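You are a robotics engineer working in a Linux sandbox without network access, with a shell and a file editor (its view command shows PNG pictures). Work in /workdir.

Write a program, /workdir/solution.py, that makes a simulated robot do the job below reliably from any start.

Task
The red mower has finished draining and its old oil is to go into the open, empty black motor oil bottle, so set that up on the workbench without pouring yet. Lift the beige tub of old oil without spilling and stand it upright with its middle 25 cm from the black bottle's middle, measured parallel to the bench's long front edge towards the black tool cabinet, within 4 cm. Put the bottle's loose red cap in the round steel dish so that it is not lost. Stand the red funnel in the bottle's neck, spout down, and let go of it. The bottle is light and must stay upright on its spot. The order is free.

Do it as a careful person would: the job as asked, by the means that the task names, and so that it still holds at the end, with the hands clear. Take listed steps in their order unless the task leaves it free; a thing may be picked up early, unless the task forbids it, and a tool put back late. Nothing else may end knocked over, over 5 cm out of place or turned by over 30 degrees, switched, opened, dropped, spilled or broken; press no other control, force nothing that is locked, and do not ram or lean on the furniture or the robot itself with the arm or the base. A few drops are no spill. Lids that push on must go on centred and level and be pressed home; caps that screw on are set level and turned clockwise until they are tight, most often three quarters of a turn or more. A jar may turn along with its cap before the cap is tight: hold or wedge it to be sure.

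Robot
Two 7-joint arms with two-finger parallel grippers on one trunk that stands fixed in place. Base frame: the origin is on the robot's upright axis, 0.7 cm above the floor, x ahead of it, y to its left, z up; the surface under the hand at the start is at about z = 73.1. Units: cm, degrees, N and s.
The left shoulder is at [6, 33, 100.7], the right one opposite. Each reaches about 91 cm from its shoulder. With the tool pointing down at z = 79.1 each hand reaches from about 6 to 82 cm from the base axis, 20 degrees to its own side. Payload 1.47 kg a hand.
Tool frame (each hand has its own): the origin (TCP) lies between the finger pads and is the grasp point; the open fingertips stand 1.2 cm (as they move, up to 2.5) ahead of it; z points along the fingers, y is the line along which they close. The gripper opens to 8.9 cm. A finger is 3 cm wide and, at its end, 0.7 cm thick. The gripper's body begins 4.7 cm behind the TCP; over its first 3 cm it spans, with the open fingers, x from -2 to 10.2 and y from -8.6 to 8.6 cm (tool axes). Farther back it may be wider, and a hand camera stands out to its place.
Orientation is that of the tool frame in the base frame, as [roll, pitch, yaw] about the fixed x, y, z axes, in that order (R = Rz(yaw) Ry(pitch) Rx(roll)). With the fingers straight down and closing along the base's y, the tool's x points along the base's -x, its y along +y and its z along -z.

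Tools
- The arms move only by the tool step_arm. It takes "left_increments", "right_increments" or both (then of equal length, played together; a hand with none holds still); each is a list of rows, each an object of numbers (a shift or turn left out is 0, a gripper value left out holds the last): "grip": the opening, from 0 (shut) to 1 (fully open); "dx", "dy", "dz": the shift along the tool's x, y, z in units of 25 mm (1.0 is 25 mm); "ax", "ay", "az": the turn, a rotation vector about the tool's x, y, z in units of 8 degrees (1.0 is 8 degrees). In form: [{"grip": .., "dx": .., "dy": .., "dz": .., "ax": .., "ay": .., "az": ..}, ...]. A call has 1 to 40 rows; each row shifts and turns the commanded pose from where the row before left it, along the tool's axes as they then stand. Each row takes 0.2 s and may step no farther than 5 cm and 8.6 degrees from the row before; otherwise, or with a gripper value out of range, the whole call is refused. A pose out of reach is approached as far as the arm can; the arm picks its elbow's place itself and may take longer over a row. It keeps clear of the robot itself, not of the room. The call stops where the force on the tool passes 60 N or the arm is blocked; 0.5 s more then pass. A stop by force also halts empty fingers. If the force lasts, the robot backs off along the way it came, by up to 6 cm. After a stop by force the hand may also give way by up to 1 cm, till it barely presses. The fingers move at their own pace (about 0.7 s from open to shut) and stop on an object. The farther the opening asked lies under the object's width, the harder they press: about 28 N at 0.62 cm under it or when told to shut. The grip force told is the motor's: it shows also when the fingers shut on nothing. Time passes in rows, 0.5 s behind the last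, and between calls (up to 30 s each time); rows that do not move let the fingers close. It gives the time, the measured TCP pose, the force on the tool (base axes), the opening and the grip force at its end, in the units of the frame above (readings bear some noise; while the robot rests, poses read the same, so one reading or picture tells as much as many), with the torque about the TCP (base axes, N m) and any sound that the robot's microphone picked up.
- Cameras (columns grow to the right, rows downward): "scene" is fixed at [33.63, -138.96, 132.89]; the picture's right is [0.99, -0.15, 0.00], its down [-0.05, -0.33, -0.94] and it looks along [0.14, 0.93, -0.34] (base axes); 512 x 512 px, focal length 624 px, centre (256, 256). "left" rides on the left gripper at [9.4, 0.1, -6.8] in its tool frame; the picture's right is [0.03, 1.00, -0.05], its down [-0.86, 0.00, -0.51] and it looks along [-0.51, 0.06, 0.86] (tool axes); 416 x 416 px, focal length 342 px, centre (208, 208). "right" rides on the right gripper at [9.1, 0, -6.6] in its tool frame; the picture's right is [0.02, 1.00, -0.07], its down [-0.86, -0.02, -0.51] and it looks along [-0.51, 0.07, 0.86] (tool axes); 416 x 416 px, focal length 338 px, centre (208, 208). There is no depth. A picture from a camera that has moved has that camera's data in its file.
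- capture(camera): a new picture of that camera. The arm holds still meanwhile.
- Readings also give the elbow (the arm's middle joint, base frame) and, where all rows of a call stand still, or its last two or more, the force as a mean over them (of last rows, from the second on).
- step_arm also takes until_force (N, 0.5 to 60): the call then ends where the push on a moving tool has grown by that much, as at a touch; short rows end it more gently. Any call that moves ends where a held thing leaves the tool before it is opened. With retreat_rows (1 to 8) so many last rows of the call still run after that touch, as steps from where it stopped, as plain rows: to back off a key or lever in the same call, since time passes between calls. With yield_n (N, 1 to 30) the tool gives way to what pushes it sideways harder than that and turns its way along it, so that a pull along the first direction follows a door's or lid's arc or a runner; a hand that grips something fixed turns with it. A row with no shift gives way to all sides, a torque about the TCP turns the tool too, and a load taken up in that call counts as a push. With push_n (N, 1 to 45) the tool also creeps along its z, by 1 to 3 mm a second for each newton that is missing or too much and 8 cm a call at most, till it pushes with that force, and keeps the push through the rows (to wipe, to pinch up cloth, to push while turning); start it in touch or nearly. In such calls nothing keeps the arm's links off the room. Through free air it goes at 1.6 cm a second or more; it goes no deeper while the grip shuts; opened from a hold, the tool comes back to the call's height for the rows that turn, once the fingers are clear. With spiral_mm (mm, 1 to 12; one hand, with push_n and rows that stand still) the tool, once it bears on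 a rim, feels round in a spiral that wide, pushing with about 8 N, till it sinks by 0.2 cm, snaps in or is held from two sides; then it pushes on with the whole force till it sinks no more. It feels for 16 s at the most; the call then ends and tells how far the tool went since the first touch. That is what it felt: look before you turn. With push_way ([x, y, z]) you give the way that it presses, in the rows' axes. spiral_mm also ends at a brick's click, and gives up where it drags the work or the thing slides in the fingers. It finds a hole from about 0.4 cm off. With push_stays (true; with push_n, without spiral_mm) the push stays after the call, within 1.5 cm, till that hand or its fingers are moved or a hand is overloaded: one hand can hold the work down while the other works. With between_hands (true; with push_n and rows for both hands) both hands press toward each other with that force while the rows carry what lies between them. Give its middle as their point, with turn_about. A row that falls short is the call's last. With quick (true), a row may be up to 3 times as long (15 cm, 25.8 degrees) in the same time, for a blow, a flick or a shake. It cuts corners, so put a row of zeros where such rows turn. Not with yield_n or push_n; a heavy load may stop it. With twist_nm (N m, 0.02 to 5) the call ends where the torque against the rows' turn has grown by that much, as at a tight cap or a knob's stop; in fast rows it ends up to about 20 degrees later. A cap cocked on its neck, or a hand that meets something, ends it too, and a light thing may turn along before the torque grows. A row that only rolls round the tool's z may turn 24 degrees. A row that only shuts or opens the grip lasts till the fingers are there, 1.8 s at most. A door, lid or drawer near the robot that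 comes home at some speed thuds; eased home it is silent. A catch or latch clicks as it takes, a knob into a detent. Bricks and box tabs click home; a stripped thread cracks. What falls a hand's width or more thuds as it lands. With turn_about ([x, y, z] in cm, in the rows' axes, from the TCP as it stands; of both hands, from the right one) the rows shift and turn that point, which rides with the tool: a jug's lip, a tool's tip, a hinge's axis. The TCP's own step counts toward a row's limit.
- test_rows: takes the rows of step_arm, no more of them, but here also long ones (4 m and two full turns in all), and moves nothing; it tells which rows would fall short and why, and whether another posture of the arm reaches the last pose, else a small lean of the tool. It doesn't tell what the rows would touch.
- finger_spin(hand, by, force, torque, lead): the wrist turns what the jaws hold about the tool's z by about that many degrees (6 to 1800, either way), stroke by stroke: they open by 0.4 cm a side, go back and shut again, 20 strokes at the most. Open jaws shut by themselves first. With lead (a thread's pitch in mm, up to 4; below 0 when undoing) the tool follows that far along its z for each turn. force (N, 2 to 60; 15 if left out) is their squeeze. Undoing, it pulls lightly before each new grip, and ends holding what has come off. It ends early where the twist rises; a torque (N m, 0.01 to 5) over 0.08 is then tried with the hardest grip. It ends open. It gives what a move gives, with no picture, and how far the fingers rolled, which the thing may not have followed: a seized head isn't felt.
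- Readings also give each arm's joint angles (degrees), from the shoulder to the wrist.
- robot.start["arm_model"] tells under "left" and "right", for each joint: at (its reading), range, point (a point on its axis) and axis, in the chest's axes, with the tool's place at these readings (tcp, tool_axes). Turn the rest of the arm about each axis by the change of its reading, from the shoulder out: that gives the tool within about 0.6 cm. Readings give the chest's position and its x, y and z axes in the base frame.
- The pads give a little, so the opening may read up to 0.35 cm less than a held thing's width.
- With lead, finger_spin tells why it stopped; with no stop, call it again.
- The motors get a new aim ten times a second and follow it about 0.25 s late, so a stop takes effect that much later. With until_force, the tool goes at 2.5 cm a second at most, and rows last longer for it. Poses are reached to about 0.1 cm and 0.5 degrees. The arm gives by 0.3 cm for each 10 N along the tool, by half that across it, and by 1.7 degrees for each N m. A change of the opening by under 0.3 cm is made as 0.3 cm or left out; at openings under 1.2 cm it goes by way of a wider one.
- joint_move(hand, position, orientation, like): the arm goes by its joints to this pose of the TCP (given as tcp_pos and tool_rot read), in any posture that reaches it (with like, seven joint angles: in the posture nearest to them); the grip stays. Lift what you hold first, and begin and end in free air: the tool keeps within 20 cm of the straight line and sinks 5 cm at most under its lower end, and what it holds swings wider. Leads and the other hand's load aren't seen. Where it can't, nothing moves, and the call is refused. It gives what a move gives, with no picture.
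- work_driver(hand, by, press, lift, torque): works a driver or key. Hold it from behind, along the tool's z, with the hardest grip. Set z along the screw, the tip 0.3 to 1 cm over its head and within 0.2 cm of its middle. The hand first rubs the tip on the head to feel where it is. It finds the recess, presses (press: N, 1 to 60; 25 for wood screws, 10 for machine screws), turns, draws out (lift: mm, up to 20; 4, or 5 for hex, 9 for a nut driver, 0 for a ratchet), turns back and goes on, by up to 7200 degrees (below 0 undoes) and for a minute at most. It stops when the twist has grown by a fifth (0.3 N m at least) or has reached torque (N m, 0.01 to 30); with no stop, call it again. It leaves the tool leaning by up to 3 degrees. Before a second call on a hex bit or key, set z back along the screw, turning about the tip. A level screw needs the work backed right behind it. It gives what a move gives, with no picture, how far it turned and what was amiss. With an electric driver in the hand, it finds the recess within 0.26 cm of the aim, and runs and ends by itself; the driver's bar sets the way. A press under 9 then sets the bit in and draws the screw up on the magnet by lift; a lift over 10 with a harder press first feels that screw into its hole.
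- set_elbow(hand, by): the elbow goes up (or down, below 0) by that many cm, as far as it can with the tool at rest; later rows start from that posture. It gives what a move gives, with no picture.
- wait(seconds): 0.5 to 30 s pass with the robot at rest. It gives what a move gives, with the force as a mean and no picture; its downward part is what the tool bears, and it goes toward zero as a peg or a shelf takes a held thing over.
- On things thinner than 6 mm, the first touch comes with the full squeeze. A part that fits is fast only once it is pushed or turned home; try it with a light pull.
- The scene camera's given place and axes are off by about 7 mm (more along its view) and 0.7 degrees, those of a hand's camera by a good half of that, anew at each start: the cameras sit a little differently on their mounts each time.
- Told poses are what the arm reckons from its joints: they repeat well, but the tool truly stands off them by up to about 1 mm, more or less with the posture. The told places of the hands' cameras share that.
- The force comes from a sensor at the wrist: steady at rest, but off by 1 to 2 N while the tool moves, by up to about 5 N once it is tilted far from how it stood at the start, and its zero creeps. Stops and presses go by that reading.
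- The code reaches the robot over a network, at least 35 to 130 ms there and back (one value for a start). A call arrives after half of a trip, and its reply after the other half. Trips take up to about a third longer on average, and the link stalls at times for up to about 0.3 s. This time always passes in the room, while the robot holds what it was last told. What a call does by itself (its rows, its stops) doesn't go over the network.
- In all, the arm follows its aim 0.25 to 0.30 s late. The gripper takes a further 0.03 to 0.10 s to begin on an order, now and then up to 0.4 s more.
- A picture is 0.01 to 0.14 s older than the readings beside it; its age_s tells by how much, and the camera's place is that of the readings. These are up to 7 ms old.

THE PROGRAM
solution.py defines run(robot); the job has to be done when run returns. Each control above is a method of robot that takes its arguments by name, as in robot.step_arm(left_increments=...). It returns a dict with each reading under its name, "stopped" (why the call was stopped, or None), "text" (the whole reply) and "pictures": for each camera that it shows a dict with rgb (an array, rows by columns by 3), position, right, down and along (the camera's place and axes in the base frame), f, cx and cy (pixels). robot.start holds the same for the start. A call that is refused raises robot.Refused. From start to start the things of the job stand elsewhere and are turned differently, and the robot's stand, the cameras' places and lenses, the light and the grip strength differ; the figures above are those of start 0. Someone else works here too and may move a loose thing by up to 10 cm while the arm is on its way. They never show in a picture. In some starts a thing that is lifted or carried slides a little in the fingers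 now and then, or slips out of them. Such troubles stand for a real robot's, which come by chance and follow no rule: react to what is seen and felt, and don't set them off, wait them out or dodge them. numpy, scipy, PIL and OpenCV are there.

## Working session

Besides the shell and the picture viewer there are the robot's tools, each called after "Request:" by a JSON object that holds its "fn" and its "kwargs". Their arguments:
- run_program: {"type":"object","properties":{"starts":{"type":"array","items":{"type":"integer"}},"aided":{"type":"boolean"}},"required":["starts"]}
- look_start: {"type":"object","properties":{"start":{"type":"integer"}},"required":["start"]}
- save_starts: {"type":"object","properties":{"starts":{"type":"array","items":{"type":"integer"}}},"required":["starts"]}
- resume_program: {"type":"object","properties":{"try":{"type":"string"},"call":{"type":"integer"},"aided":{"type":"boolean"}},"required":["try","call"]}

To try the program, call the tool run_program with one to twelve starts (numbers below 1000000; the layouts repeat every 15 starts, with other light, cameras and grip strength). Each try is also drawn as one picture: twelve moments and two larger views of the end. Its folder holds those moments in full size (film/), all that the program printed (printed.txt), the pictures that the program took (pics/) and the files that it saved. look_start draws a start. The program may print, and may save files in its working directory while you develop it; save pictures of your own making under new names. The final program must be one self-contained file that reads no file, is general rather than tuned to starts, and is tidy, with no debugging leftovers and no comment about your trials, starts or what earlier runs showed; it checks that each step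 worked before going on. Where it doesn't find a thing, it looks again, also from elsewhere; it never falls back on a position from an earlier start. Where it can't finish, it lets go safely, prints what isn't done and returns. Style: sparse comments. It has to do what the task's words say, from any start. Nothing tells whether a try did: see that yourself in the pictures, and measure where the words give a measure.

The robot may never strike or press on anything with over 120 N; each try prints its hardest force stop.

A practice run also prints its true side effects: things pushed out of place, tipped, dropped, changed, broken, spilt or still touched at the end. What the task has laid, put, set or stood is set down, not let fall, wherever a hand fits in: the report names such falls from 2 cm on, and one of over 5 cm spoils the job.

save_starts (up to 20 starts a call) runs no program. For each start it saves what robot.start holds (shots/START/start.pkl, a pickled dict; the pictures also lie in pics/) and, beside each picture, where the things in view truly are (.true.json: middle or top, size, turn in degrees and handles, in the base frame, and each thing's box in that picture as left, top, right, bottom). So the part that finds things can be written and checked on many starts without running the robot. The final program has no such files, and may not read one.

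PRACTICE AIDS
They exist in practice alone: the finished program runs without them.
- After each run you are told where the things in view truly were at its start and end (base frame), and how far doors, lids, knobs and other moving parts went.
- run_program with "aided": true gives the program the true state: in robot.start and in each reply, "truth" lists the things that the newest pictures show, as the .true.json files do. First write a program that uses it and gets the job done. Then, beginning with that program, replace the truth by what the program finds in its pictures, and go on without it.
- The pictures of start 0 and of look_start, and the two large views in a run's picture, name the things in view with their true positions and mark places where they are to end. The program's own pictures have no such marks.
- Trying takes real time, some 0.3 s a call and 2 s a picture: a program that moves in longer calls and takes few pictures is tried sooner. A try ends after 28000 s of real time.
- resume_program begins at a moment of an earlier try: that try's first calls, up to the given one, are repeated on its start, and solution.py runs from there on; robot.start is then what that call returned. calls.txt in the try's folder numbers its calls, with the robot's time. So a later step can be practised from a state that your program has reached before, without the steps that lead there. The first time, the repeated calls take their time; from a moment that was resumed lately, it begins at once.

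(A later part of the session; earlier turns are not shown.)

View /workdir/my/a.png

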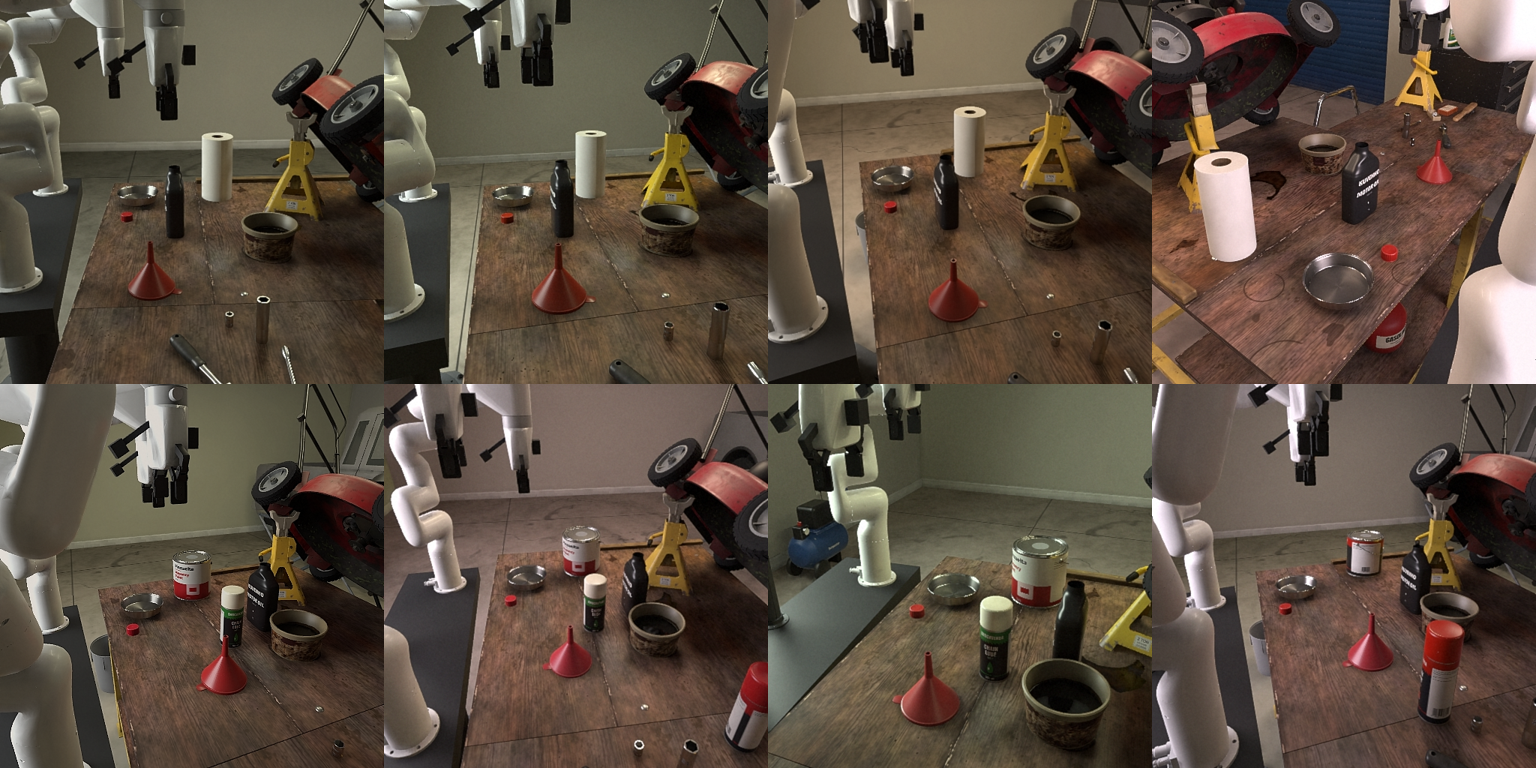

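```bash
mkdir -p /workdir/dev; cd /workdir/dev; cat > a_core.py <<'EOF'
import cv2
import numpy as np
from scipy import ndimage, optimize
from scipy.spatial.transform import Rotation

UP = np.array([0.0, 0.0, 1.0])
HANDS = ("left", "right")
SIDE = {"left": 1.0, "right": -1.0}


class Failed(Exception):
    pass


# ---------------------------------------------------------------- geometry

def unit(v):
    v = np.asarray(v, float)
    return v / np.linalg.norm(v, axis=-1, keepdims=True)


def turn(axis, degrees):
    return Rotation.from_rotvec(unit(axis) * np.radians(degrees)).as_matrix()


def rotvec(matrix):
    return cv2.Rodrigues(np.ascontiguousarray(matrix))[0].ravel()


def matrix(vector):
    return cv2.Rodrigues(np.asarray(vector, float))[0]


def heading(degrees):
    return np.array([np.cos(np.radians(degrees)), np.sin(np.radians(degrees)), 0.0])


def downward(yaw=0.0, lean=0.0):
    """Tool axes with the fingers down, then leaning towards the heading yaw."""
    return turn(UP, yaw) @ turn([0, -1, 0], lean) @ np.diag([-1.0, 1.0, -1.0])


class Chain:
    """Kinematics of one arm."""

    def __init__(self, start, hand):
        model = start["arm_model"][hand]
        origin, axes = np.array(start["chest position"]), np.array(start["chest axes"])
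        self.zero = np.array(model["at"])
        self.low, self.high = np.array(model["range"]).T
        self.points = origin + np.array(model["point"]) @ axes
        self.axes = unit(np.array(model["axis"]) @ axes)
        self.tcp = origin + np.array(model["tcp"]) @ axes
        self.tool = Rotation.from_matrix((np.array(model["tool_axes"]) @ axes).T).as_matrix()

    def forward(self, q):
        rot, shift = np.eye(3), np.zeros(3)
        points, axes = np.empty((7, 3)), np.empty((7, 3))
        for i, angle in enumerate(np.radians(q - self.zero)):
            points[i], axes[i] = rot @ self.points[i] + shift, rot @ self.axes[i]
            rot = rot @ matrix(self.axes[i] * angle)
            shift = points[i] - rot @ self.points[i]
        return rot @ self.tcp + shift, rot @ self.tool, points, axes

    def solve(self, pos, rot, q, steps=40):
        q = np.array(q, float)
        low, high = self.low + 6, self.high - 6
        for _ in range(steps):
            p, r, points, axes = self.forward(q)
            error = np.r_[(pos - p) / 30, rotvec(rot @ r.T)]
            if np.abs(error).max() < 2e-3:
                return q
            jac = np.vstack([np.cross(axes, p - points).T / 30, axes.T])
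            for _ in range(2):
                step = jac.T @ np.linalg.solve(jac @ jac.T + 1e-3 * np.eye(6), error)
                stuck = ((q <= low) & (step < 0)) | ((q >= high) & (step > 0))
                if not stuck.any():
                    break
                jac[:, stuck] = 0
            step *= min(1.0, 0.5 / (np.abs(step).max() + 1e-9))
            q = np.clip(q + np.degrees(step), low, high)
        return None
EOF
cat > x_bot.py <<'EOF'

import pickle, time
class Bot:
    def __init__(self, robot):
        self.robot = robot
        self.state = robot.start
        self.shots = []
        self.truth = {}
        self.note(robot.start)
    def note(self, r):
        self.state = r
        t = r.get("truth")
        if t:
            if isinstance(t, dict): t = t["things"]
            for x in t:
                if x["name"] == "lid" and x["size"][0] > 5: continue
                self.truth[x["name"]] = x
        return r
    def pose(self, hand):
        return (np.array(self.state[hand + "_tcp_pos"], float),
                Rotation.from_euler("xyz", self.state[hand + "_tool_rot"], degrees=True).as_matrix())
    def rows(self, hand, path, step=4.0, swing=8.0):
        p, r = self.pose(hand)
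        rows = []
        for pos, rot in path:
            pos = np.asarray(pos, float)
            w = rotvec(r.T @ rot)
            n = int(max(1, np.ceil(np.linalg.norm(pos - p) / step), np.ceil(np.degrees(np.linalg.norm(w)) / swing)))
            d = (pos - p) / n
            for _ in range(n):
                rows.append(dict(zip(("dx", "dy", "dz", "ax", "ay", "az"), map(float, np.r_[r.T @ d / 2.5, np.degrees(w) / n / 8]))))
                r = r @ matrix(w / n)
            p = pos
        return rows
    def move(self, paths, step=4.0, swing=8.0, **kw):
        rows = {h: self.rows(h, p, step, swing) for h, p in paths.items()}
        n = max(map(len, rows.values()))
        for h in rows: rows[h] += [{"dx": 0.0}] * (n - len(rows[h]))
        for i in range(0, n, 40):
            r = self.note(self.robot.step_arm(**{h + "_increments": v[i:i + 40] for h, v in rows.items()}, **kw))
            if r["stopped"]:
                print("stopped", r["stopped"]); break
        for h in paths:
            p, R = self.pose(h)
            print("move", h, np.round(p, 2), "err", np.round(p - paths[h][-1][0], 2), np.round(np.degrees(rotvec(R.T @ paths[h][-1][1])), 1), r[h + "_joint angles"], r[h + "_force"], r[h+"_opening"], list(r["pictures"]), r["time_s"])
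        return r
    def grip(self, hand, g):
        r = self.note(self.robot.step_arm(**{hand + "_increments": [{"grip": g}]}))
        print("grip", hand, g, r[hand + "_opening"], r[hand + "_grip_force"], r["left_force"], r["right_force"], r["stopped"])
        return r
    def snap(self, cam, tag=""):
        r = self.robot.capture(camera=cam)
        t = r.get("truth")
        if "left_tcp_pos" in r: self.note(r)
        else:
            s = self.state; self.note(r); self.state = s
        pic = dict(r["pictures"][cam]); pic["camera"] = cam; pic["tag"] = tag; pic["truth"] = t
        pic["poses"] = {h: self.pose(h) for h in HANDS}
        pic["opening"] = {h: self.state[h + "_opening"] for h in HANDS}
        self.shots.append(pic)
        return r
    def save(self):
        pickle.dump({"start": self.robot.start, "shots": self.shots, "truth": self.truth}, open("shots.pkl", "wb"))
EOF
cat > x_exp1.py <<'EOF'

def frame(z, y):
    z = unit(z); y = unit(y - z * (z @ y))
    return np.column_stack([np.cross(y, z), y, z])

def run(robot):
    b = Bot(robot)
    try:
        print(robot.start.get("truth"))
        f = b.truth["funnel"]
        z0, top = f["foot_top_z"]
        c = np.array(f["centre"]) - heading(f["yaw"]) * (f["size"][0] - f["size"][1]) / 2
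        c[2] = z0
        H = top - z0
        R = downward(0)
        r = b.move({"right": [(c + UP * (H + 12), R)]})
        print(r["text"])
        r = b.snap("right"); print(r["text"], list(r))
        b.move({"right": [(c + UP * (H + 4), R)]})
        b.snap("right")
        b.move({"right": [(c + UP * (H - 1.0), R)]})
        b.snap("right")
        b.grip("right", 0)
        b.snap("right"); b.snap("scene")
        b.move({"right": [(c + UP * (H + 22), R)]})
        b.snap("right"); print(b.truth["funnel"])
        print(robot.test_rows(right_increments=b.rows("right", [(np.array([38, -28, z0 + 34.]), turn([1, 0, 0], 90) @ R)])))
        b.move({"right": [(np.array([38, -28, z0 + 34.]), turn([1, 0, 0], 90) @ R)], "left": [(np.array([30, -12, z0 + 55.]), downward(0))]})
        b.snap("right"); b.snap("left"); b.snap("scene"); print(b.truth["funnel"])
    finally:
        b.save()
EOF
cat a_core.py x_bot.py x_exp1.py > ../solution.py
```

```text
(no output)
```

Request:
{"fn": "run_program", "kwargs": {"starts": [0], "aided": true}}

```text
start 0: the program ran to its end; ended at 10 s after 16 calls; force stops 0; side effects: funnel is still touched; picture: runs/003_start0/film.png
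truly, at the start (base frame, cm): funnel middle [39.3, -40.2, 79.2], turned -25.0 degrees; motor oil bottle middle [47.8, -8.6, 84.0], turned -96.0 degrees; jack stand middle [90.0, 3.4, 85.0], turned -116.0 degrees; lid middle [33.5, 2.7, 74.2], turned -97.0 degrees; steel parts dish middle [37.7, 17.9, 75.2], turned 158.0 degrees; plastic tub middle [71.4, -25.9, 77.5], turned -112.0 degrees; workbench top top [55.2, -38.5, 73.1], turned -96.0 degrees; red mower front right wheel middle [84.7, -42.1, 114.6], turned to -0.0 degrees (shut 0.0, open 360.0); socket middle [53.3, -57.1, 74.6], turned -49.0 degrees
truly, at the end (base frame, cm): funnel middle [38.9, -30.6, 103.4], turned -18.0 degrees; motor oil bottle middle [47.8, -8.6, 84.0], turned -96.0 degrees; jack stand middle [90.0, 3.4, 85.0], turned -116.0 degrees; lid middle [33.5, 2.7, 74.2], turned -97.0 degrees; steel parts dish middle [37.7, 17.9, 75.2], turned 158.0 degrees; plastic tub middle [71.4, -25.9, 77.5], turned -112.0 degrees; workbench top top [55.2, -38.5, 73.1], turned -96.0 degrees; socket middle [53.3, -57.1, 74.6], turned -49.0 degrees
truly, parts that move: red mower front right wheel turns from 0 (shut) to 360 (open) degrees: -0 at the start, -0 to -0 on the way, -0 at the end
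 0.01, 100.7]
chest axes: [[1.0, 0.0, 0.0], [0.0, 1.0, 0.0], [0.0, 0.0, 1.0]]
taken ['stopped', 'text', 'taken', 'truth', 'pictures']
move right [ 38.47 -39.68  89.27] err [ 0.03  0.12 -0.03] [-0.  -0.2  0.1] [-51.9, -27.1, 39.5, 150.1, 21.1, 53.5, 151.3] [-0.2, 0.0, 0.1] 8.87 [] 2.9
move right [ 38.42 -39.86  84.3 ] err [-0.02 -0.06  0.  ] [ 0.1  0.2 -0.5] [-53.6, -19.7, 43.4, 154.4, 20.5, 41.8, 153.1] [0.1, 0.2, 0.1] 8.87 [] 4.0
grip right 0 1.67 27.8 [0.1, 0.1, -0.1] [-0.1, 0.1, 0.1] None
move right [ 38.33 -39.84 107.31] err [-0.11 -0.04  0.01] [ 0.1  0.  -0.1] [-51.6, -34.3, 28.8, 125.9, 15.9, 85.1, 151.5] [0.0, 0.2, -0.2] 1.67 [] 7.7
{'name': 'funnel', 'centre': [39.1, -40.3, 102.3], 'size': [13.1, 11.2, 12.1], 'yaw': -25.0, 'tilt': 0, 'foot_top_z': [96.2, 108.4]}
{'stopped': None, 'text': 'every row is in reach', 'every row is in reach': '', 'truth': [{'name': 'funnel', 'centre': [39.1, -40.3, 102.3], 'size': [13.1, 11.2, 12.1], 'yaw': -25.0, 'tilt': 0, 'foot_top_z': [96.2, 108.4]}, {'name': 'motor oil bottle', 'centre': [47.8, -8.6, 84.0], 'size': [11.4, 5.6, 21.7], 'yaw': -96.0, 'tilt': 0, 'foot_top_z': [73.1, 94.8]}, {'name': 'jack stand', 'centre': [90.0, 3.4, 85.0], 'size': [17.9, 19.6, 23.8], 'yaw': -116.0, 'tilt': 0, 'foot_top_z': [73.1, 96.9]}, {'name': 'lid', 'centre': [33.5, 2.7, 74.2], 'size': [3.8, 3.8, 2.1], 'yaw': -97.0, 'tilt': 0, 'foot_top_z': [73.1, 75.3]}, {'name': 'steel parts dish', 'centre': [37.7, 17.9, 75.2], 'size': [14.6, 14.2, 4.1], 'yaw': 158.0, 'tilt': 0, 'foot_top_z': [73.1, 77.2]}, {'name': 'plastic tub', 'centre': [71.4, -25.9, 77.5], 'size': [14.2, 13.9, 8.7], 'yaw': -112.0, 'tilt': 0, 'foot_top_z': [73.1, 81.8]}, {'name': 'workbench top', 'top': [55.2, -38.5, 73.1], 'size': [144.8, 68.0], 'yaw': -96.0}, {'name': 'socket', 'centre':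 [53.3, -57.1, 74.6], 'size': [1.9, 1.7, 2.9], 'yaw': -49.0, 'tilt': 0, 'foot_top_z': [73.1, 76.0]}, {'name': 'spark plug socket', 'centre': [58.5, -62.9, 77.9], 'size': [2.6, 2.5, 9.4], 'yaw': -130.0, 'tilt': 0, 'foot_top_z': [73.1, 82.6]}], 'pictures': {}}
move right [ 38.19 -33.88 107.25] err [ 0.19 -5.88  0.15] [-45.   -0.2   0.1] [-48.4, -20.3, 14.8, 125.6, 41.0, 102.0, 142.5] [0.0, -1.1, -0.3] 1.67 [] 9.9
move left [ 30.31  -9.72 125.8 ] err [ 0.31  2.28 -2.3 ] [-0.1  0.   0. ] [54.6, 27.8, 15.8, 27.1, -8.9, 125.6, -116.6] [-0.1, 0.2, -0.1] 8.87 [] 9.9
{'name': 'funnel', 'centre': [38.9, -30.6, 103.4], 'size': [13.1, 11.2, 12.1], 'yaw': -18.0, 'tilt': 45, 'foot_top_z': [93.6, 113.2]}
```

```bash
cd /workdir/runs/003_start0; ls . pics; cat calls.txt | cut -c1-200; sed -n 2,26p printed.txt | cut -c1-250; cat > /workdir/dev/mont.py <<'EOF'
import sys,glob
from PIL import Image, ImageDraw
def mont(files,out,cols=4,size=384):
    rows=(len(files)+cols-1)//cols
    im=Image.new('RGB',(size*min(cols,len(files)),size*rows))
    for i,f in enumerate(files):
        a=(Image.open(f) if isinstance(f,str) else Image.fromarray(f)).convert('RGB').resize((size,size),Image.LANCZOS)
        if isinstance(f,str): ImageDraw.Draw(a).text((2,2),f.split('/')[-1],fill=(255,255,0))
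        im.paste(a,(size*(i%cols),size*(i//cols)))
    im.save(out)
if __name__=='__main__':
    mont(sys.argv[3:],'/workdir/my/a.png',int(sys.argv[1]),int(sys.argv[2]))
EOF
python3 /workdir/dev/mont.py 4 384 $(ls pics/*.png | tail -10)
```

```text
.:
calls.txt
film
film.png
pics
printed.txt
shots.pkl
solution.py

pics:
000_left.json
000_left.png
000_right.json
000_right.png
000_scene.json
000_scene.png
002_right.json
002_right.png
004_right.json
004_right.png
006_right.json
006_right.png
009_right.json
009_right.png
010_scene.json
010_scene.png
012_right.json
012_right.png
015_right.json
015_right.png
016_left.json
016_left.png
017_scene.json
017_scene.png
1 1.8 s step_arm
2 1.9 s capture
3 2.9 s step_arm
4 3.0 s capture
5 4.0 s step_arm
6 4.2 s capture
7 5.6 s step_arm
8 5.7 s capture
9 5.8 s capture
10 7.7 s step_arm
11 7.9 s capture
12 8.0 s test_rows
13 9.9 s step_arm
14 10.0 s capture
15 10.1 s capture
16 10.2 s capture
move right [ 38.42 -39.83  97.29] err [-0.02 -0.03 -0.01] [-0.1 -0.1  0.1] [-50.5, -33.3, 33.1, 141.2, 18.7, 68.7, 151.1] [0.1, 0.0, 0.2] 8.87 [] 1.8
time_s: 1.8
left_tcp_pos: [31.97, 2.51, 113.9]
left_tool_rot: [-180.0, 0.0, -180.0]
left_force: [0.1, 0.3, 0.0]
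left_moment: [-0.04, 0.02, 0.0]
left_opening: 8.87
left_grip_force: 0.0
left_joint angles: [40.8, -13.6, 7.4, 102.8, 1.7, 90.7, -132.0]
left_elbow: [4.19, 33.69, 130.42]
right_tcp_pos: [38.42, -39.83, 97.29]
right_tool_rot: [-179.9, -0.1, -179.9]
right_force: [0.1, 0.0, 0.2]
right_moment: [0.0, 0.02, 0.0]
right_opening: 8.87
right_grip_force: 0.0
right_joint angles: [-50.5, -33.3, 33.1, 141.2, 18.7, 68.7, 151.1]
right_elbow: [0.31, -21.59, 127.59]
right joints allow a turn about the tool's z of: [70.0, -360.0]
chest position: [-0.01, 0.01, 100.7]
chest axes: [[1.0, 0.0, 0.0], [0.0, 1.0, 0.0], [0.0, 0.0, 1.0]]
taken ['stopped', 'text', 'taken', 'truth', 'pictures']
move right [ 38.47 -39.68  89.27] err [ 0.03  0.12 -0.03] [-0.  -0.2  0.1] [-51.9, -27.1, 39.5, 150.1, 21.1, 53.5, 151.3] [-0.2, 0.0, 0.1] 8.87 [] 2.9
move right [ 38.42 -39.86  84.3 ] err [-0.02 -0.06  0.  ] [ 0.1  0.2 -0.5] [-53.6, -19.7, 43.4, 154.4, 20.5, 41.8, 153.1] [0.1, 0.2, 0.1] 8.87 [] 4.0
grip right 0 1.67 27.8 [0.1, 0.1, -0.1] [-0.1, 0.1, 0.1] None
```

View /workdir/my/a.png

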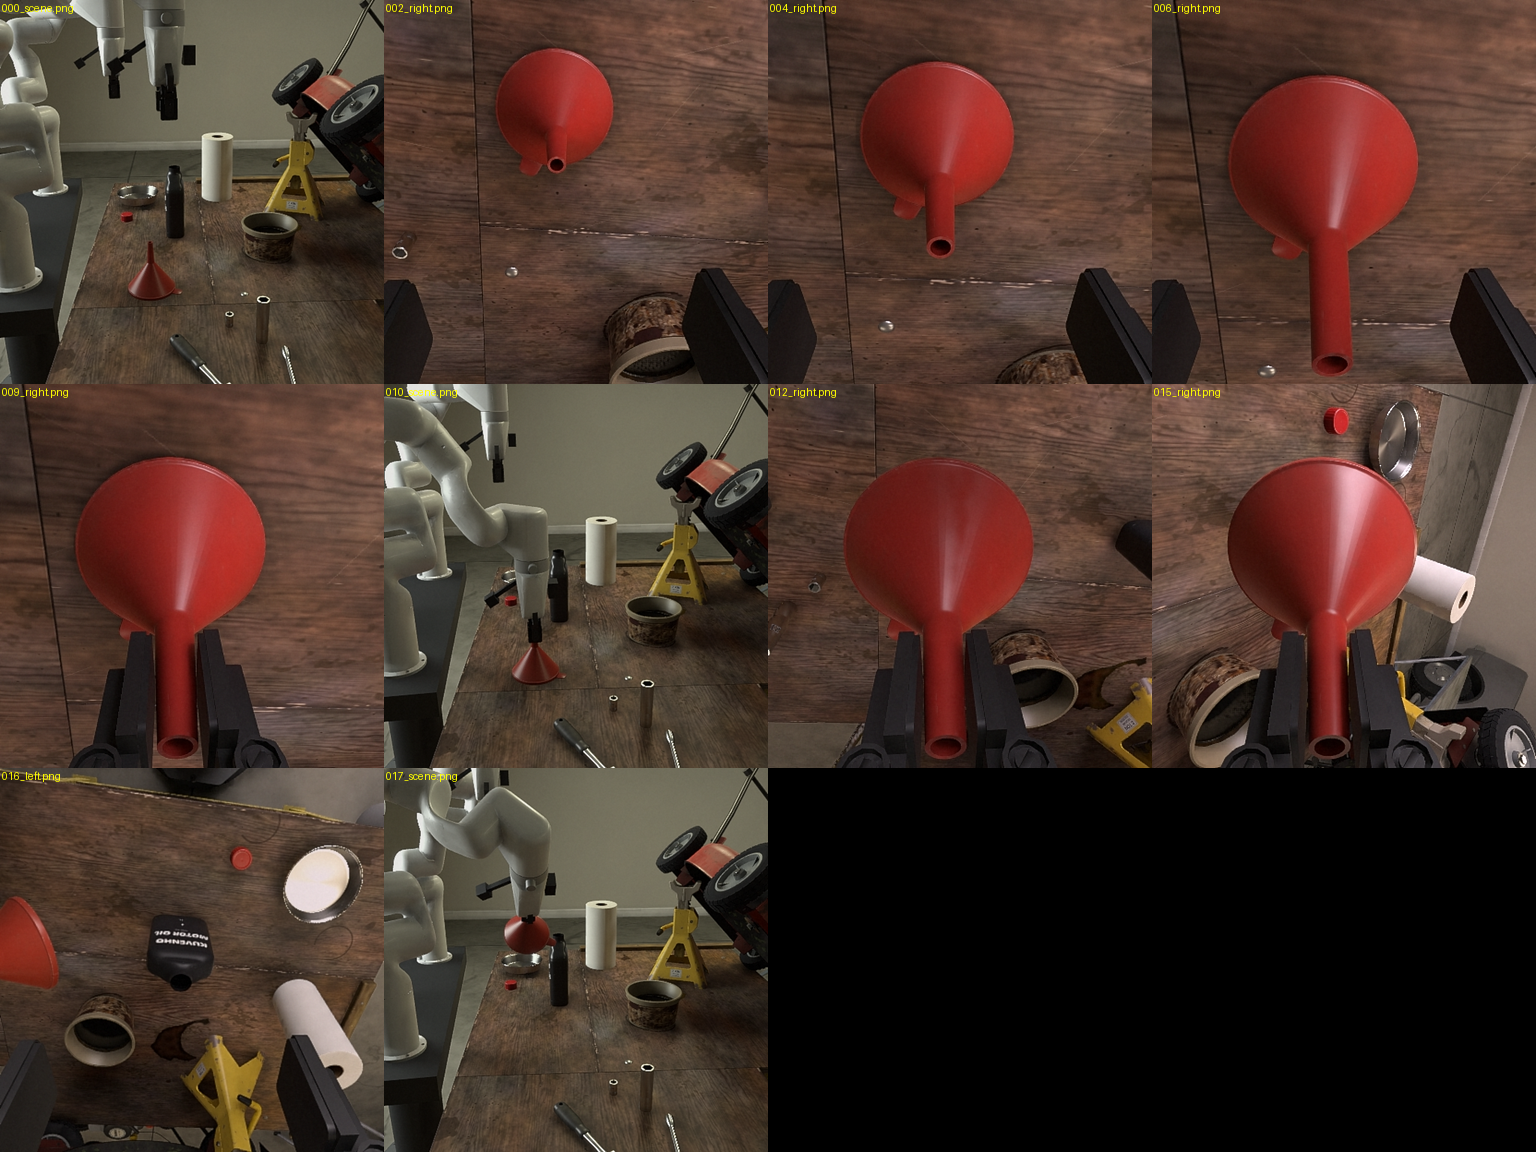

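```bash
cd /workdir/dev; python3 - <<'EOF'
s=open('a_core.py').read()
i=s.index('class Chain')
open('x_chain.py','w').write(s[i:])
s=s[:i]+'''def frame(z, y):
    z = unit(z)
    y = unit(y - z * (z @ y))
    return np.column_stack([np.cross(y, z), y, z])


def across(axis):
    u = unit(np.cross(axis, UP if abs(axis[2]) < 0.9 else [1.0, 0, 0]))
    return u, np.cross(axis, u)


def swing(a, b):
    """Rotation vector of the shortest turn from direction a to direction b."""
    n = np.cross(a, b)
    return n / (np.linalg.norm(n) + 1e-12) * np.arctan2(np.linalg.norm(n), a @ b)


def angle(a, b):
    return np.degrees(np.arccos(np.clip(unit(a) @ unit(b), -1, 1)))


def shoulder(hand):
    return np.array([6.0, 33.0 * SIDE[hand], 100.7])


def wrist_state(hand, pos, rot):
    """Tilt and yaw of the tool, with the yaw unwrapped over the last joint's range."""
    tilt = swing(-UP, rot[:, 2])
    back = matrix(tilt).T @ rot[:, 0]
    arm = pos - 25 * rot[:, 2] - shoulder(hand)
    base = np.degrees(np.arctan2(arm[1], arm[0]))
    twist = (SIDE[hand] * (np.degrees(np.arctan2(-back[1], -back[0])) - base) + 30) % 360 - 30
    return tilt, base + SIDE[hand] * twist, twist


def between(hand, start, end, shares):
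    (tilt0, yaw0, _), (tilt1, yaw1, _) = wrist_state(hand, *start), wrist_state(hand, *end)
    return [(start[0] + (end[0] - start[0]) * s,
             matrix(tilt0 + (tilt1 - tilt0) * s) @ downward(yaw0 + (yaw1 - yaw0) * s)) for s in shares]


def route(hand, poses, step=4.0, swivel=8.0, gentle=False):
    """The poses after each row along straight legs."""
    out = []
    for start, end in zip(poses, poses[1:]):
        probe = between(hand, start, end, np.linspace(0, 1, 9))
        turned = 8 * np.degrees(max(np.linalg.norm(rotvec(a[1].T @ b[1])) for a, b in zip(probe, probe[1:])))
        count = max(np.linalg.norm(end[0] - start[0]) / step, turned / swivel, 0.1)
        if gentle:
            shares = (1 - np.cos(np.linspace(0, np.pi, int(count * 1.6) + 4)[1:])) / 2
        else:
            shares = np.linspace(0, 1, int(np.ceil(count)) + 1)[1:]
        out += between(hand, start, end, shares)
    return out


def as_rows(poses):
    rows = []
    for (p0, r0), (p1, r1) in zip(poses, poses[1:]):
        values = np.r_[r0.T @ (p1 - p0) / 2.5, np.degrees(rotvec(r0.T @ r1)) / 8]
        rows.append(dict(zip(("dx", "dy", "dz", "ax", "ay", "az"), map(float, values))))
    return rows
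'''
open('a_core.py','w').write(s)
s=open('x_bot.py').read()
i=s.index('    def rows'); j=s.index('        n = max(map(len')
s=s[:i]+'''    def rows(self, hand, path, step=4.0, swivel=8.0, gentle=False):
        p = self.pose(hand)
        return as_rows([p] + route(hand, [p] + [(np.asarray(a, float), b) for a, b in path], step, swivel, gentle))
    def test(self, hand, path):
        r = self.robot.test_rows(**{hand + "_increments": self.rows(hand, path, 15, 25)})
        if r["text"] != "every row is in reach": print("TEST", r["text"][:400])
        return r["text"] == "every row is in reach"
    def move(self, paths, step=4.0, swivel=8.0, gentle=False, **kw):
        rows = {h: self.rows(h, p, step, swivel, gentle) for h, p in paths.items()}
'''+s[j:]
s=s.replace('''            if r["stopped"]:
                print("stopped", r["stopped"]); break''','''            extra = {k: v for k, v in r.items() if k not in self.robot.start and "allow a turn" not in k}
            if extra: print("EXTRA", extra)
            if r["stopped"]:
                print("stopped", r["stopped"]); break''').replace(', list(r["pictures"])','')
open('x_bot.py','w').write(s)
EOF
cat > x_exp2.py <<'EOF'

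SURVEY = [((32, 14, 120), 0, -5), ((50, 15, 114), 0, -10), ((48, 24, 116), 90, -10), ((42, 22, 118), 180, -15),
          ((45, 32, 114), 260, 15), ((34, 30, 120), 25, 0)]
def brief(x): return x["centre"], x["tilt"], x["foot_top_z"]
def run(robot):
    b = Bot(robot)
    try:
        for p, yaw, lean in SURVEY:
            b.move({h: [(np.array(p) * [1, SIDE[h], 1], downward(yaw * SIDE[h], lean))] for h in HANDS}, step=4.8, swivel=8.4)
            for h in HANDS: b.snap(h, "survey")
        b.snap("scene", "survey")
        f = b.truth["funnel"]
        z0, top = f["foot_top_z"]
        c = np.array(f["centre"]) - heading(f["yaw"]) * (f["size"][0] - f["size"][1]) / 2
        c[2] = z0
        H = top - z0; RR = f["size"][1] / 2
        R = downward(-40)
        b.move({"right": [(c + UP * (H + 20), R), (c + UP * (H + 5), R)]})
        b.snap("right", "funnel")
        b.move({"right": [(c + UP * (H - 1.0), R)]})
        b.grip("right", 0)
        b.move({"right": [(c + UP * (H + 24), R)]})
        P = np.array([42, -28, z0 + 35.])
        R2 = turn([1, 0, 0], 90) @ downward(-90)
        L0 = frame(np.array([0, -0.84, -0.54]), np.array([0, 0, 1.]))
        if L0[0, 0] > 0: L0 = L0 @ np.diag([-1, -1, 1.])
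        b.test("right", [(P, R2)])
        b.move({"right": [(P, R2)]})
        b.snap("right", "held")
        p, r = b.pose("right")
        a = -r[:, 2]; mouth = p - a * (H - 1.0)
        u = unit(UP - a * a[2])
        g = mouth + u * (RR - 0.1) + a * 0.3
        b.test("left", [(g - L0[:, 2] * 10, L0)])
        b.move({"left": [(g - L0[:, 2] * 10, L0)]})
        b.snap("left", "held"); b.snap("scene", "held"); print(brief(b.truth["funnel"]))
        b.grip("left", 0.4)
        b.move({"left": [(g - L0[:, 2] * 0.3, L0)]}, step=2)
        b.snap("left", "hand1")
        b.grip("left", 0)
        b.snap("left", "hand2"); print(brief(b.truth["funnel"]))
        b.grip("right", 0.6)
        b.move({"right": [(p + a * 8, r)]}, step=2)
        b.snap("left", "hand3"); b.snap("right", "hand3"); print(brief(b.truth["funnel"]))
        lp, lr = b.pose("left")
        tip_t, a_t = lr.T @ (mouth + a * H - lp), lr.T @ a
        bt = b.truth["motor oil bottle"]
        neck = np.array(bt["centre"]); neck[2] = bt["foot_top_z"][1]
        d = neck - shoulder("left"); d[2] = 0; d = unit(d)
        w = turn(UP, 45) @ d
        L1 = frame(-UP, -w) @ frame(a, u).T @ lr
        print("twist", wrist_state("left", lp, lr), wrist_state("left", neck + UP * 10, L1))
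        b.test("left", [(neck + UP * 6 - L1 @ tip_t, L1)])
        b.move({"left": [(neck + UP * 6 - L1 @ tip_t, L1)]})
        b.grip("right", 1)
        b.move({"right": [(neck + [-8, -20, 10], downward(0) if 0 else turn([1, -0.4, 0], 55) @ downward(-60))]})
        b.snap("left", "over"); b.snap("right", "over"); b.snap("scene", "over"); print(brief(b.truth["funnel"]))
        b.move({"left": [(neck + UP * 1 - L1 @ tip_t, L1)]}, step=2)
        b.snap("left", "over2"); b.snap("right", "over2")
        b.move({"left": [(neck - UP * 7 - L1 @ tip_t, L1)]}, step=0.3, until_force=1.5)
        print("depth", neck[2] - (b.pose("left")[0] + L1 @ tip_t)[2])
        b.snap("left", "in"); b.snap("right", "in"); print(brief(b.truth["funnel"]), brief(b.truth["motor oil bottle"]))
        b.grip("left", 0.35)
        lp, lr = b.pose("left")
        b.move({"left": [(lp - lr[:, 2] * 8, lr)]}, step=1.5)
        b.snap("left", "done"); b.snap("right", "done"); b.snap("scene", "done"); print(brief(b.truth["funnel"]), brief(b.truth["motor oil bottle"]))
    finally:
        b.save()
EOF
cat a_core.py x_bot.py x_exp2.py > ../solution.py
```

```text
(no output)
```

Request:
{"fn": "run_program", "kwargs": {"starts": [0], "aided": true}}

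```text
start 0: the program ran to its end; ended at 50 s after 58 calls; force stops 0; side effects: none; picture: runs/004_start0/film.png
truly, at the start (base frame, cm): funnel middle [39.3, -40.2, 79.2], turned -25.0 degrees; motor oil bottle middle [47.8, -8.6, 84.0], turned -96.0 degrees; jack stand middle [90.0, 3.4, 85.0], turned -116.0 degrees; lid middle [33.5, 2.7, 74.2], turned -97.0 degrees; steel parts dish middle [37.7, 17.9, 75.2], turned 158.0 degrees; plastic tub middle [71.4, -25.9, 77.5], turned -112.0 degrees; workbench top top [55.2, -38.5, 73.1], turned -96.0 degrees; red mower front right wheel middle [84.7, -42.1, 114.6], turned to -0.0 degrees (shut 0.0, open 360.0); socket middle [53.3, -57.1, 74.6], turned -49.0 degrees
truly, at the end (base frame, cm): funnel middle [30.0, -39.2, 79.2], turned -24.0 degrees; motor oil bottle middle [47.8, -8.6, 84.0], turned -96.0 degrees; jack stand middle [90.0, 3.4, 85.0], turned -116.0 degrees; lid middle [33.5, 2.7, 74.2], turned -97.0 degrees; steel parts dish middle [37.7, 17.9, 75.2], turned 158.0 degrees; plastic tub middle [71.4, -25.9, 77.5], turned -112.0 degrees; workbench top top [55.2, -38.5, 73.1], turned -96.0 degrees; socket middle [53.3, -57.1, 74.6], turned -49.0 degrees; red mower front right wheel middle [84.7, -42.1, 114.6], turned to -0.0 degrees (shut 0.0, open 360.0)
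truly, parts that move: red mower front right wheel turns from 0 (shut) to 360 (open) degrees: -0 at the start, -0 to -0 on the way, -0 at the end; red mower rear right wheel turns from 0 (shut) to 360 (open) degrees: -0 at the start, -0 to -0 on the way, -0 at the end
])
grip left 0.4 3.59 0.0 [-0.2, -0.3, 0.5] [0.0, -0.9, 0.2] None
EXTRA {'left hand out of reach, approached as far as the arm can': 'row 2 (row 2: the arm would meet the other arm; short by 0.7 cm and 0.0 degrees)'}
move left [ 40.38 -16.54 108.76] err [0.03 5.47 3.52] [-0.1  0.   0.1] [143.0, -40.3, -83.4, 121.8, -8.2, 16.0, -129.5] [-0.4, -0.2, 0.2] 3.59 27.8
grip left 0 0.0 22.1 [-0.2, -0.4, 0.5] [-0.1, -0.9, 0.4] None
([30.0, -39.2, 79.2], 0, [73.1, 85.3])
grip right 0.6 5.32 0.1 [-0.1, -0.5, 0.5] [-0.1, -1.0, 0.3] None
EXTRA {'right hand out of reach, approached as far as the arm can': "row 3 (row 3: the arm would meet the robot's body; short by 0.7 cm and 0.0 degrees)"}
move right [ 40.32 -36.8  111.63] err [ 0.07  2.83 -2.71] [ 0.  -0.   0.1] [-138.6, -60.8, 55.6, 105.9, 65.6, 154.5, 175.8] [0.1, -0.9, 0.3] 5.32 31.6
([30.0, -39.2, 79.2], 0, [73.1, 85.3])
twist (array([-1.00181977e+00, -6.30290640e-04,  0.00000000e+00]), np.float64(0.15474841054755473), np.float64(39.8268443121389)) (array([-0.00459374, -1.34213099,  0.        ]), np.float64(-89.79407201814365), np.float64(-22.592730635740054))
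move left [ 35.7   -8.57 114.23] err [0.05 0.02 0.03] [ 0.3  0.  -0.3] [101.0, -9.1, -19.7, 124.0, -84.7, 78.1, -156.1] [-0.7, 0.2, 0.2] 0.0 36.5
grip right 1 8.87 0.1 [-0.4, 0.4, 0.5] [0.0, -0.9, 0.1] None
EXTRA {'right hand out of reach, approached as far as the arm can': 'row 1 (row 1: the arm would meet the other arm; short by 3.3 cm and 7.0 degrees)'}
move right [ 40.27 -36.65 111.4 ] err [ 0.47 -8.05  6.6 ] [-18.3  -2.9 -12.6] [-138.0, -61.1, 55.3, 106.9, 65.6, 154.1, 175.4] [0.4, -0.9, 0.0] 8.87 38.5
([30.0, -39.2, 79.2], 0, [73.1, 85.3])
EXTRA {'left hand out of reach, approached as far as the arm can': 'row 3 (row 3: the arm would meet the other arm; short by 1.0 cm and 0.0 degrees)'}
move left [ 35.67  -8.57 110.08] err [0.02 0.02 0.88] [ 0.3 -0.  -0.2] [99.9, -6.4, -19.4, 127.3, -85.6, 76.4, -150.3] [-0.3, 0.3, 0.8] 0.0 40.0
move left [ 35.67  -8.58 110.11] err [0.02 0.01 8.91] [ 0.2  0.  -0.2] [99.9, -6.4, -19.4, 127.3, -85.6, 76.3, -150.3] [-0.4, 0.3, 0.9] 0.0 46.8
depth -1.9060588264057543
([30.0, -39.2, 79.2], 0, [73.1, 85.3]) ([47.8, -8.6, 84.0], 0, [73.1, 94.8])
grip left 0.35 3.08 0.0 [-0.5, 0.2, 0.8] [0.3, -0.8, 0.1] None
move left [ 27.91  -8.54 111.94] err [0.04 0.01 0.04] [0.  0.  0.1] [109.2, -8.6, -15.9, 126.6, -79.2, 87.8, -151.1] [-0.5, 0.5, 0.2] 3.08 50.0
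([30.0, -39.2, 79.2], 0, [73.1, 85.3]) ([47.8, -8.6, 84.0], 0, [73.1, 94.8])
```

```bash
cd /workdir/runs/004_start0; head -28 printed.txt | cut -c1-330;  python3 /workdir/dev/mont.py 5 300 $(ls pics/*.png | tail -n +4 | head -15)
```

```text
move left [ 31.98  14.02 120.  ] err [-0.02  0.02  0.  ] [-0.2 -0.1  0. ] [36.8, -20.6, -2.2, 97.8, 2.4, 106.8, -144.6] [0.6, 0.0, -0.2] 8.87 2.5
move right [ 32.02 -13.96 120.  ] err [0.02 0.04 0.  ] [-0.2 -0.1  0. ] [-69.9, -55.1, 42.4, 92.1, 41.2, 130.6, 165.2] [0.2, -0.2, -0.1] 8.87 2.5
move left [ 49.86  14.94 114.16] err [-0.14 -0.06  0.16] [0.3 0.1 0. ] [29.9, 10.9, -11.1, 73.4, 5.1, 105.3, -160.3] [0.3, 0.1, -0.3] 8.87 4.9
move right [ 49.93 -15.1  114.06] err [-0.07 -0.1   0.06] [ 0.3  0.2 -0.1] [-107.1, -48.9, 74.4, 69.5, 51.2, 124.6, 168.3] [-0.2, 0.4, -0.2] 8.87 4.9
EXTRA {'right hand out of reach, approached as far as the arm can': 'row 4 (row 4: joint 7 at its end (1 is at the shoulder); short by 0.9 cm and 9.0 degrees)'}
move left [ 49.31  18.32 114.7 ] err [ 1.31 -5.68 -1.3 ] [  8.8   2.7 -56.7] [29.4, 2.7, -14.2, 83.4, 5.9, 99.0, -131.4] [0.4, 0.5, -0.4] 8.87 7.6
move right [ 49.4  -17.43 114.39] err [ 1.4   6.57 -1.61] [-11.    2.4  64.8] [-129.0, -77.5, 33.6, 72.6, 90.9, 155.1, 175.5] [0.0, 0.1, 0.0] 8.87 7.6
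EXTRA {'right hand out of reach, approached as far as the arm can': 'row 1 (row 1: joint 7 at its end (1 is at the shoulder); short by 0.5 cm and 8.0 degrees)'}
move left [ 48.94  18.48 114.89] err [ 6.94 -3.52 -3.11] [  25.7    5.  -136.7] [29.8, 1.0, -13.9, 85.1, 4.9, 97.8, -122.6] [-0.1, 0.2, -0.2] 8.87 8.7
move right [ 49.39 -17.56 114.26] err [ 7.39  4.44 -3.74] [-31.2   3.4 152.6] [-129.8, -78.3, 32.4, 73.0, 92.0, 156.0, 175.2] [0.1, 0.2, 0.0] 8.87 8.7
EXTRA {'right hand out of reach, approached as far as the arm can': 'row 1 (row 1: joint 7 at its end (1 is at the shoulder); short by 0.5 cm and 8.0 degrees)'}
move left [ 48.77  18.97 114.86] err [  3.77 -13.03   0.86] [ 11.8  -9.4 148.8] [29.4, 0.3, -14.2, 86.1, 5.2, 97.6, -115.4] [0.2, 0.1, -0.1] 8.87 9.7
move right [ 49.37 -17.54 114.29] err [ 4.37 14.46  0.29] [  -8.3  -14.2 -124.6] [-129.8, -78.2, 32.5, 73.0, 92.0, 156.0, 175.2] [0.0, 0.2, -0.2] 8.87 9.7
move left [ 33.95  29.98 119.94] err [-0.05 -0.02 -0.06] [ 0.  -0.   0.2] [30.0, -32.7, -13.7, 106.4, -7.7, 105.4, -138.5] [0.3, 0.4, -0.4] 8.87 11.5
move right [ 33.97 -29.86 120.05] err [-0.03  0.14  0.05] [ 0.2 -0.1 -0.1] [-125.0, -76.0, 22.5, 96.0, 48.1, 150.2, 129.7] [-0.1, 0.0, 0.1] 8.87 11.5
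move right [ 38.42 -40.07  90.3 ] err [-0.02 -0.27  0.  ] [-0.3  0.1 -0. ] [-108.9, -100.8, 60.8, 141.8, 72.9, 116.1, 148.0] [-0.3, 0.0, -0.1] 8.87 14.3
move right [ 38.53 -39.69  84.32] err [0.09 0.11 0.02] [0.  0.2 0.1] [-100.8, -97.7, 72.7, 147.0, 79.7, 105.7, 151.8] [0.3, 0.0, -0.1] 8.87 15.4
grip right 0 0.0 22.4 [0.4, 0.3, -0.2] [-0.2, 0.1, 0.0] None
move right [ 38.39 -39.86 109.36] err [-0.05 -0.06  0.06] [0.  0.3 0.2] [-114.5, -74.7, 43.0, 116.5, 50.1, 120.6, 150.7] [0.1, 0.1, -0.2] 0.0 19.0
TEST right hand would fall short: row 3, 4, 5 (row 3: the arm would meet the robot's body; short by 1.1 cm and 10.0 degrees; another posture of the arm reaches the last pose)
EXTRA {'right hand out of reach, approached as far as the arm can': "row 7 (row 7: the arm would meet the robot's body; short by 0.4 cm and 3.0 degrees)"}
move right [ 40.28 -33.9  108.75] err [-1.72 -5.9   0.65] [-9.3 43.7 23.5] [-133.5, -66.8, 54.2, 113.3, 67.7, 154.4, 175.4] [0.2, -0.9, 0.4] 0.0 21.1
move left [ 40.32 -13.88 110.49] err [-0.03 -0.03  0.01] [ 0.3 -0.3 -0.2] [135.3, -41.5, -77.1, 123.3, -8.6, 20.2, -129.5] [-0.4, -0.1, 0.6] 8.87 25.3
([30.0, -39.2, 79.2], 0, [73.1, 85.3])
grip left 0.4 3.59 0.0 [-0.2, -0.3, 0.5] [0.0, -0.9, 0.2] None
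EXTRA {'left hand out of reach, approached as far as the arm can': 'row 2 (row 2: the arm would meet the other arm; short by 0.7 cm and 0.0 degrees)'}
move left [ 40.38 -16.54 108.76] err [0.03 5.47 3.52] [-0.1  0.   0.1] [143.0, -40.3, -83.4, 121.8, -8.2, 16.0, -129.5] [-0.4, -0.2, 0.2] 3.59 27.8
grip left 0 0.0 22.1 [-0.2, -0.4, 0.5] [-0.1, -0.9, 0.4] None
```

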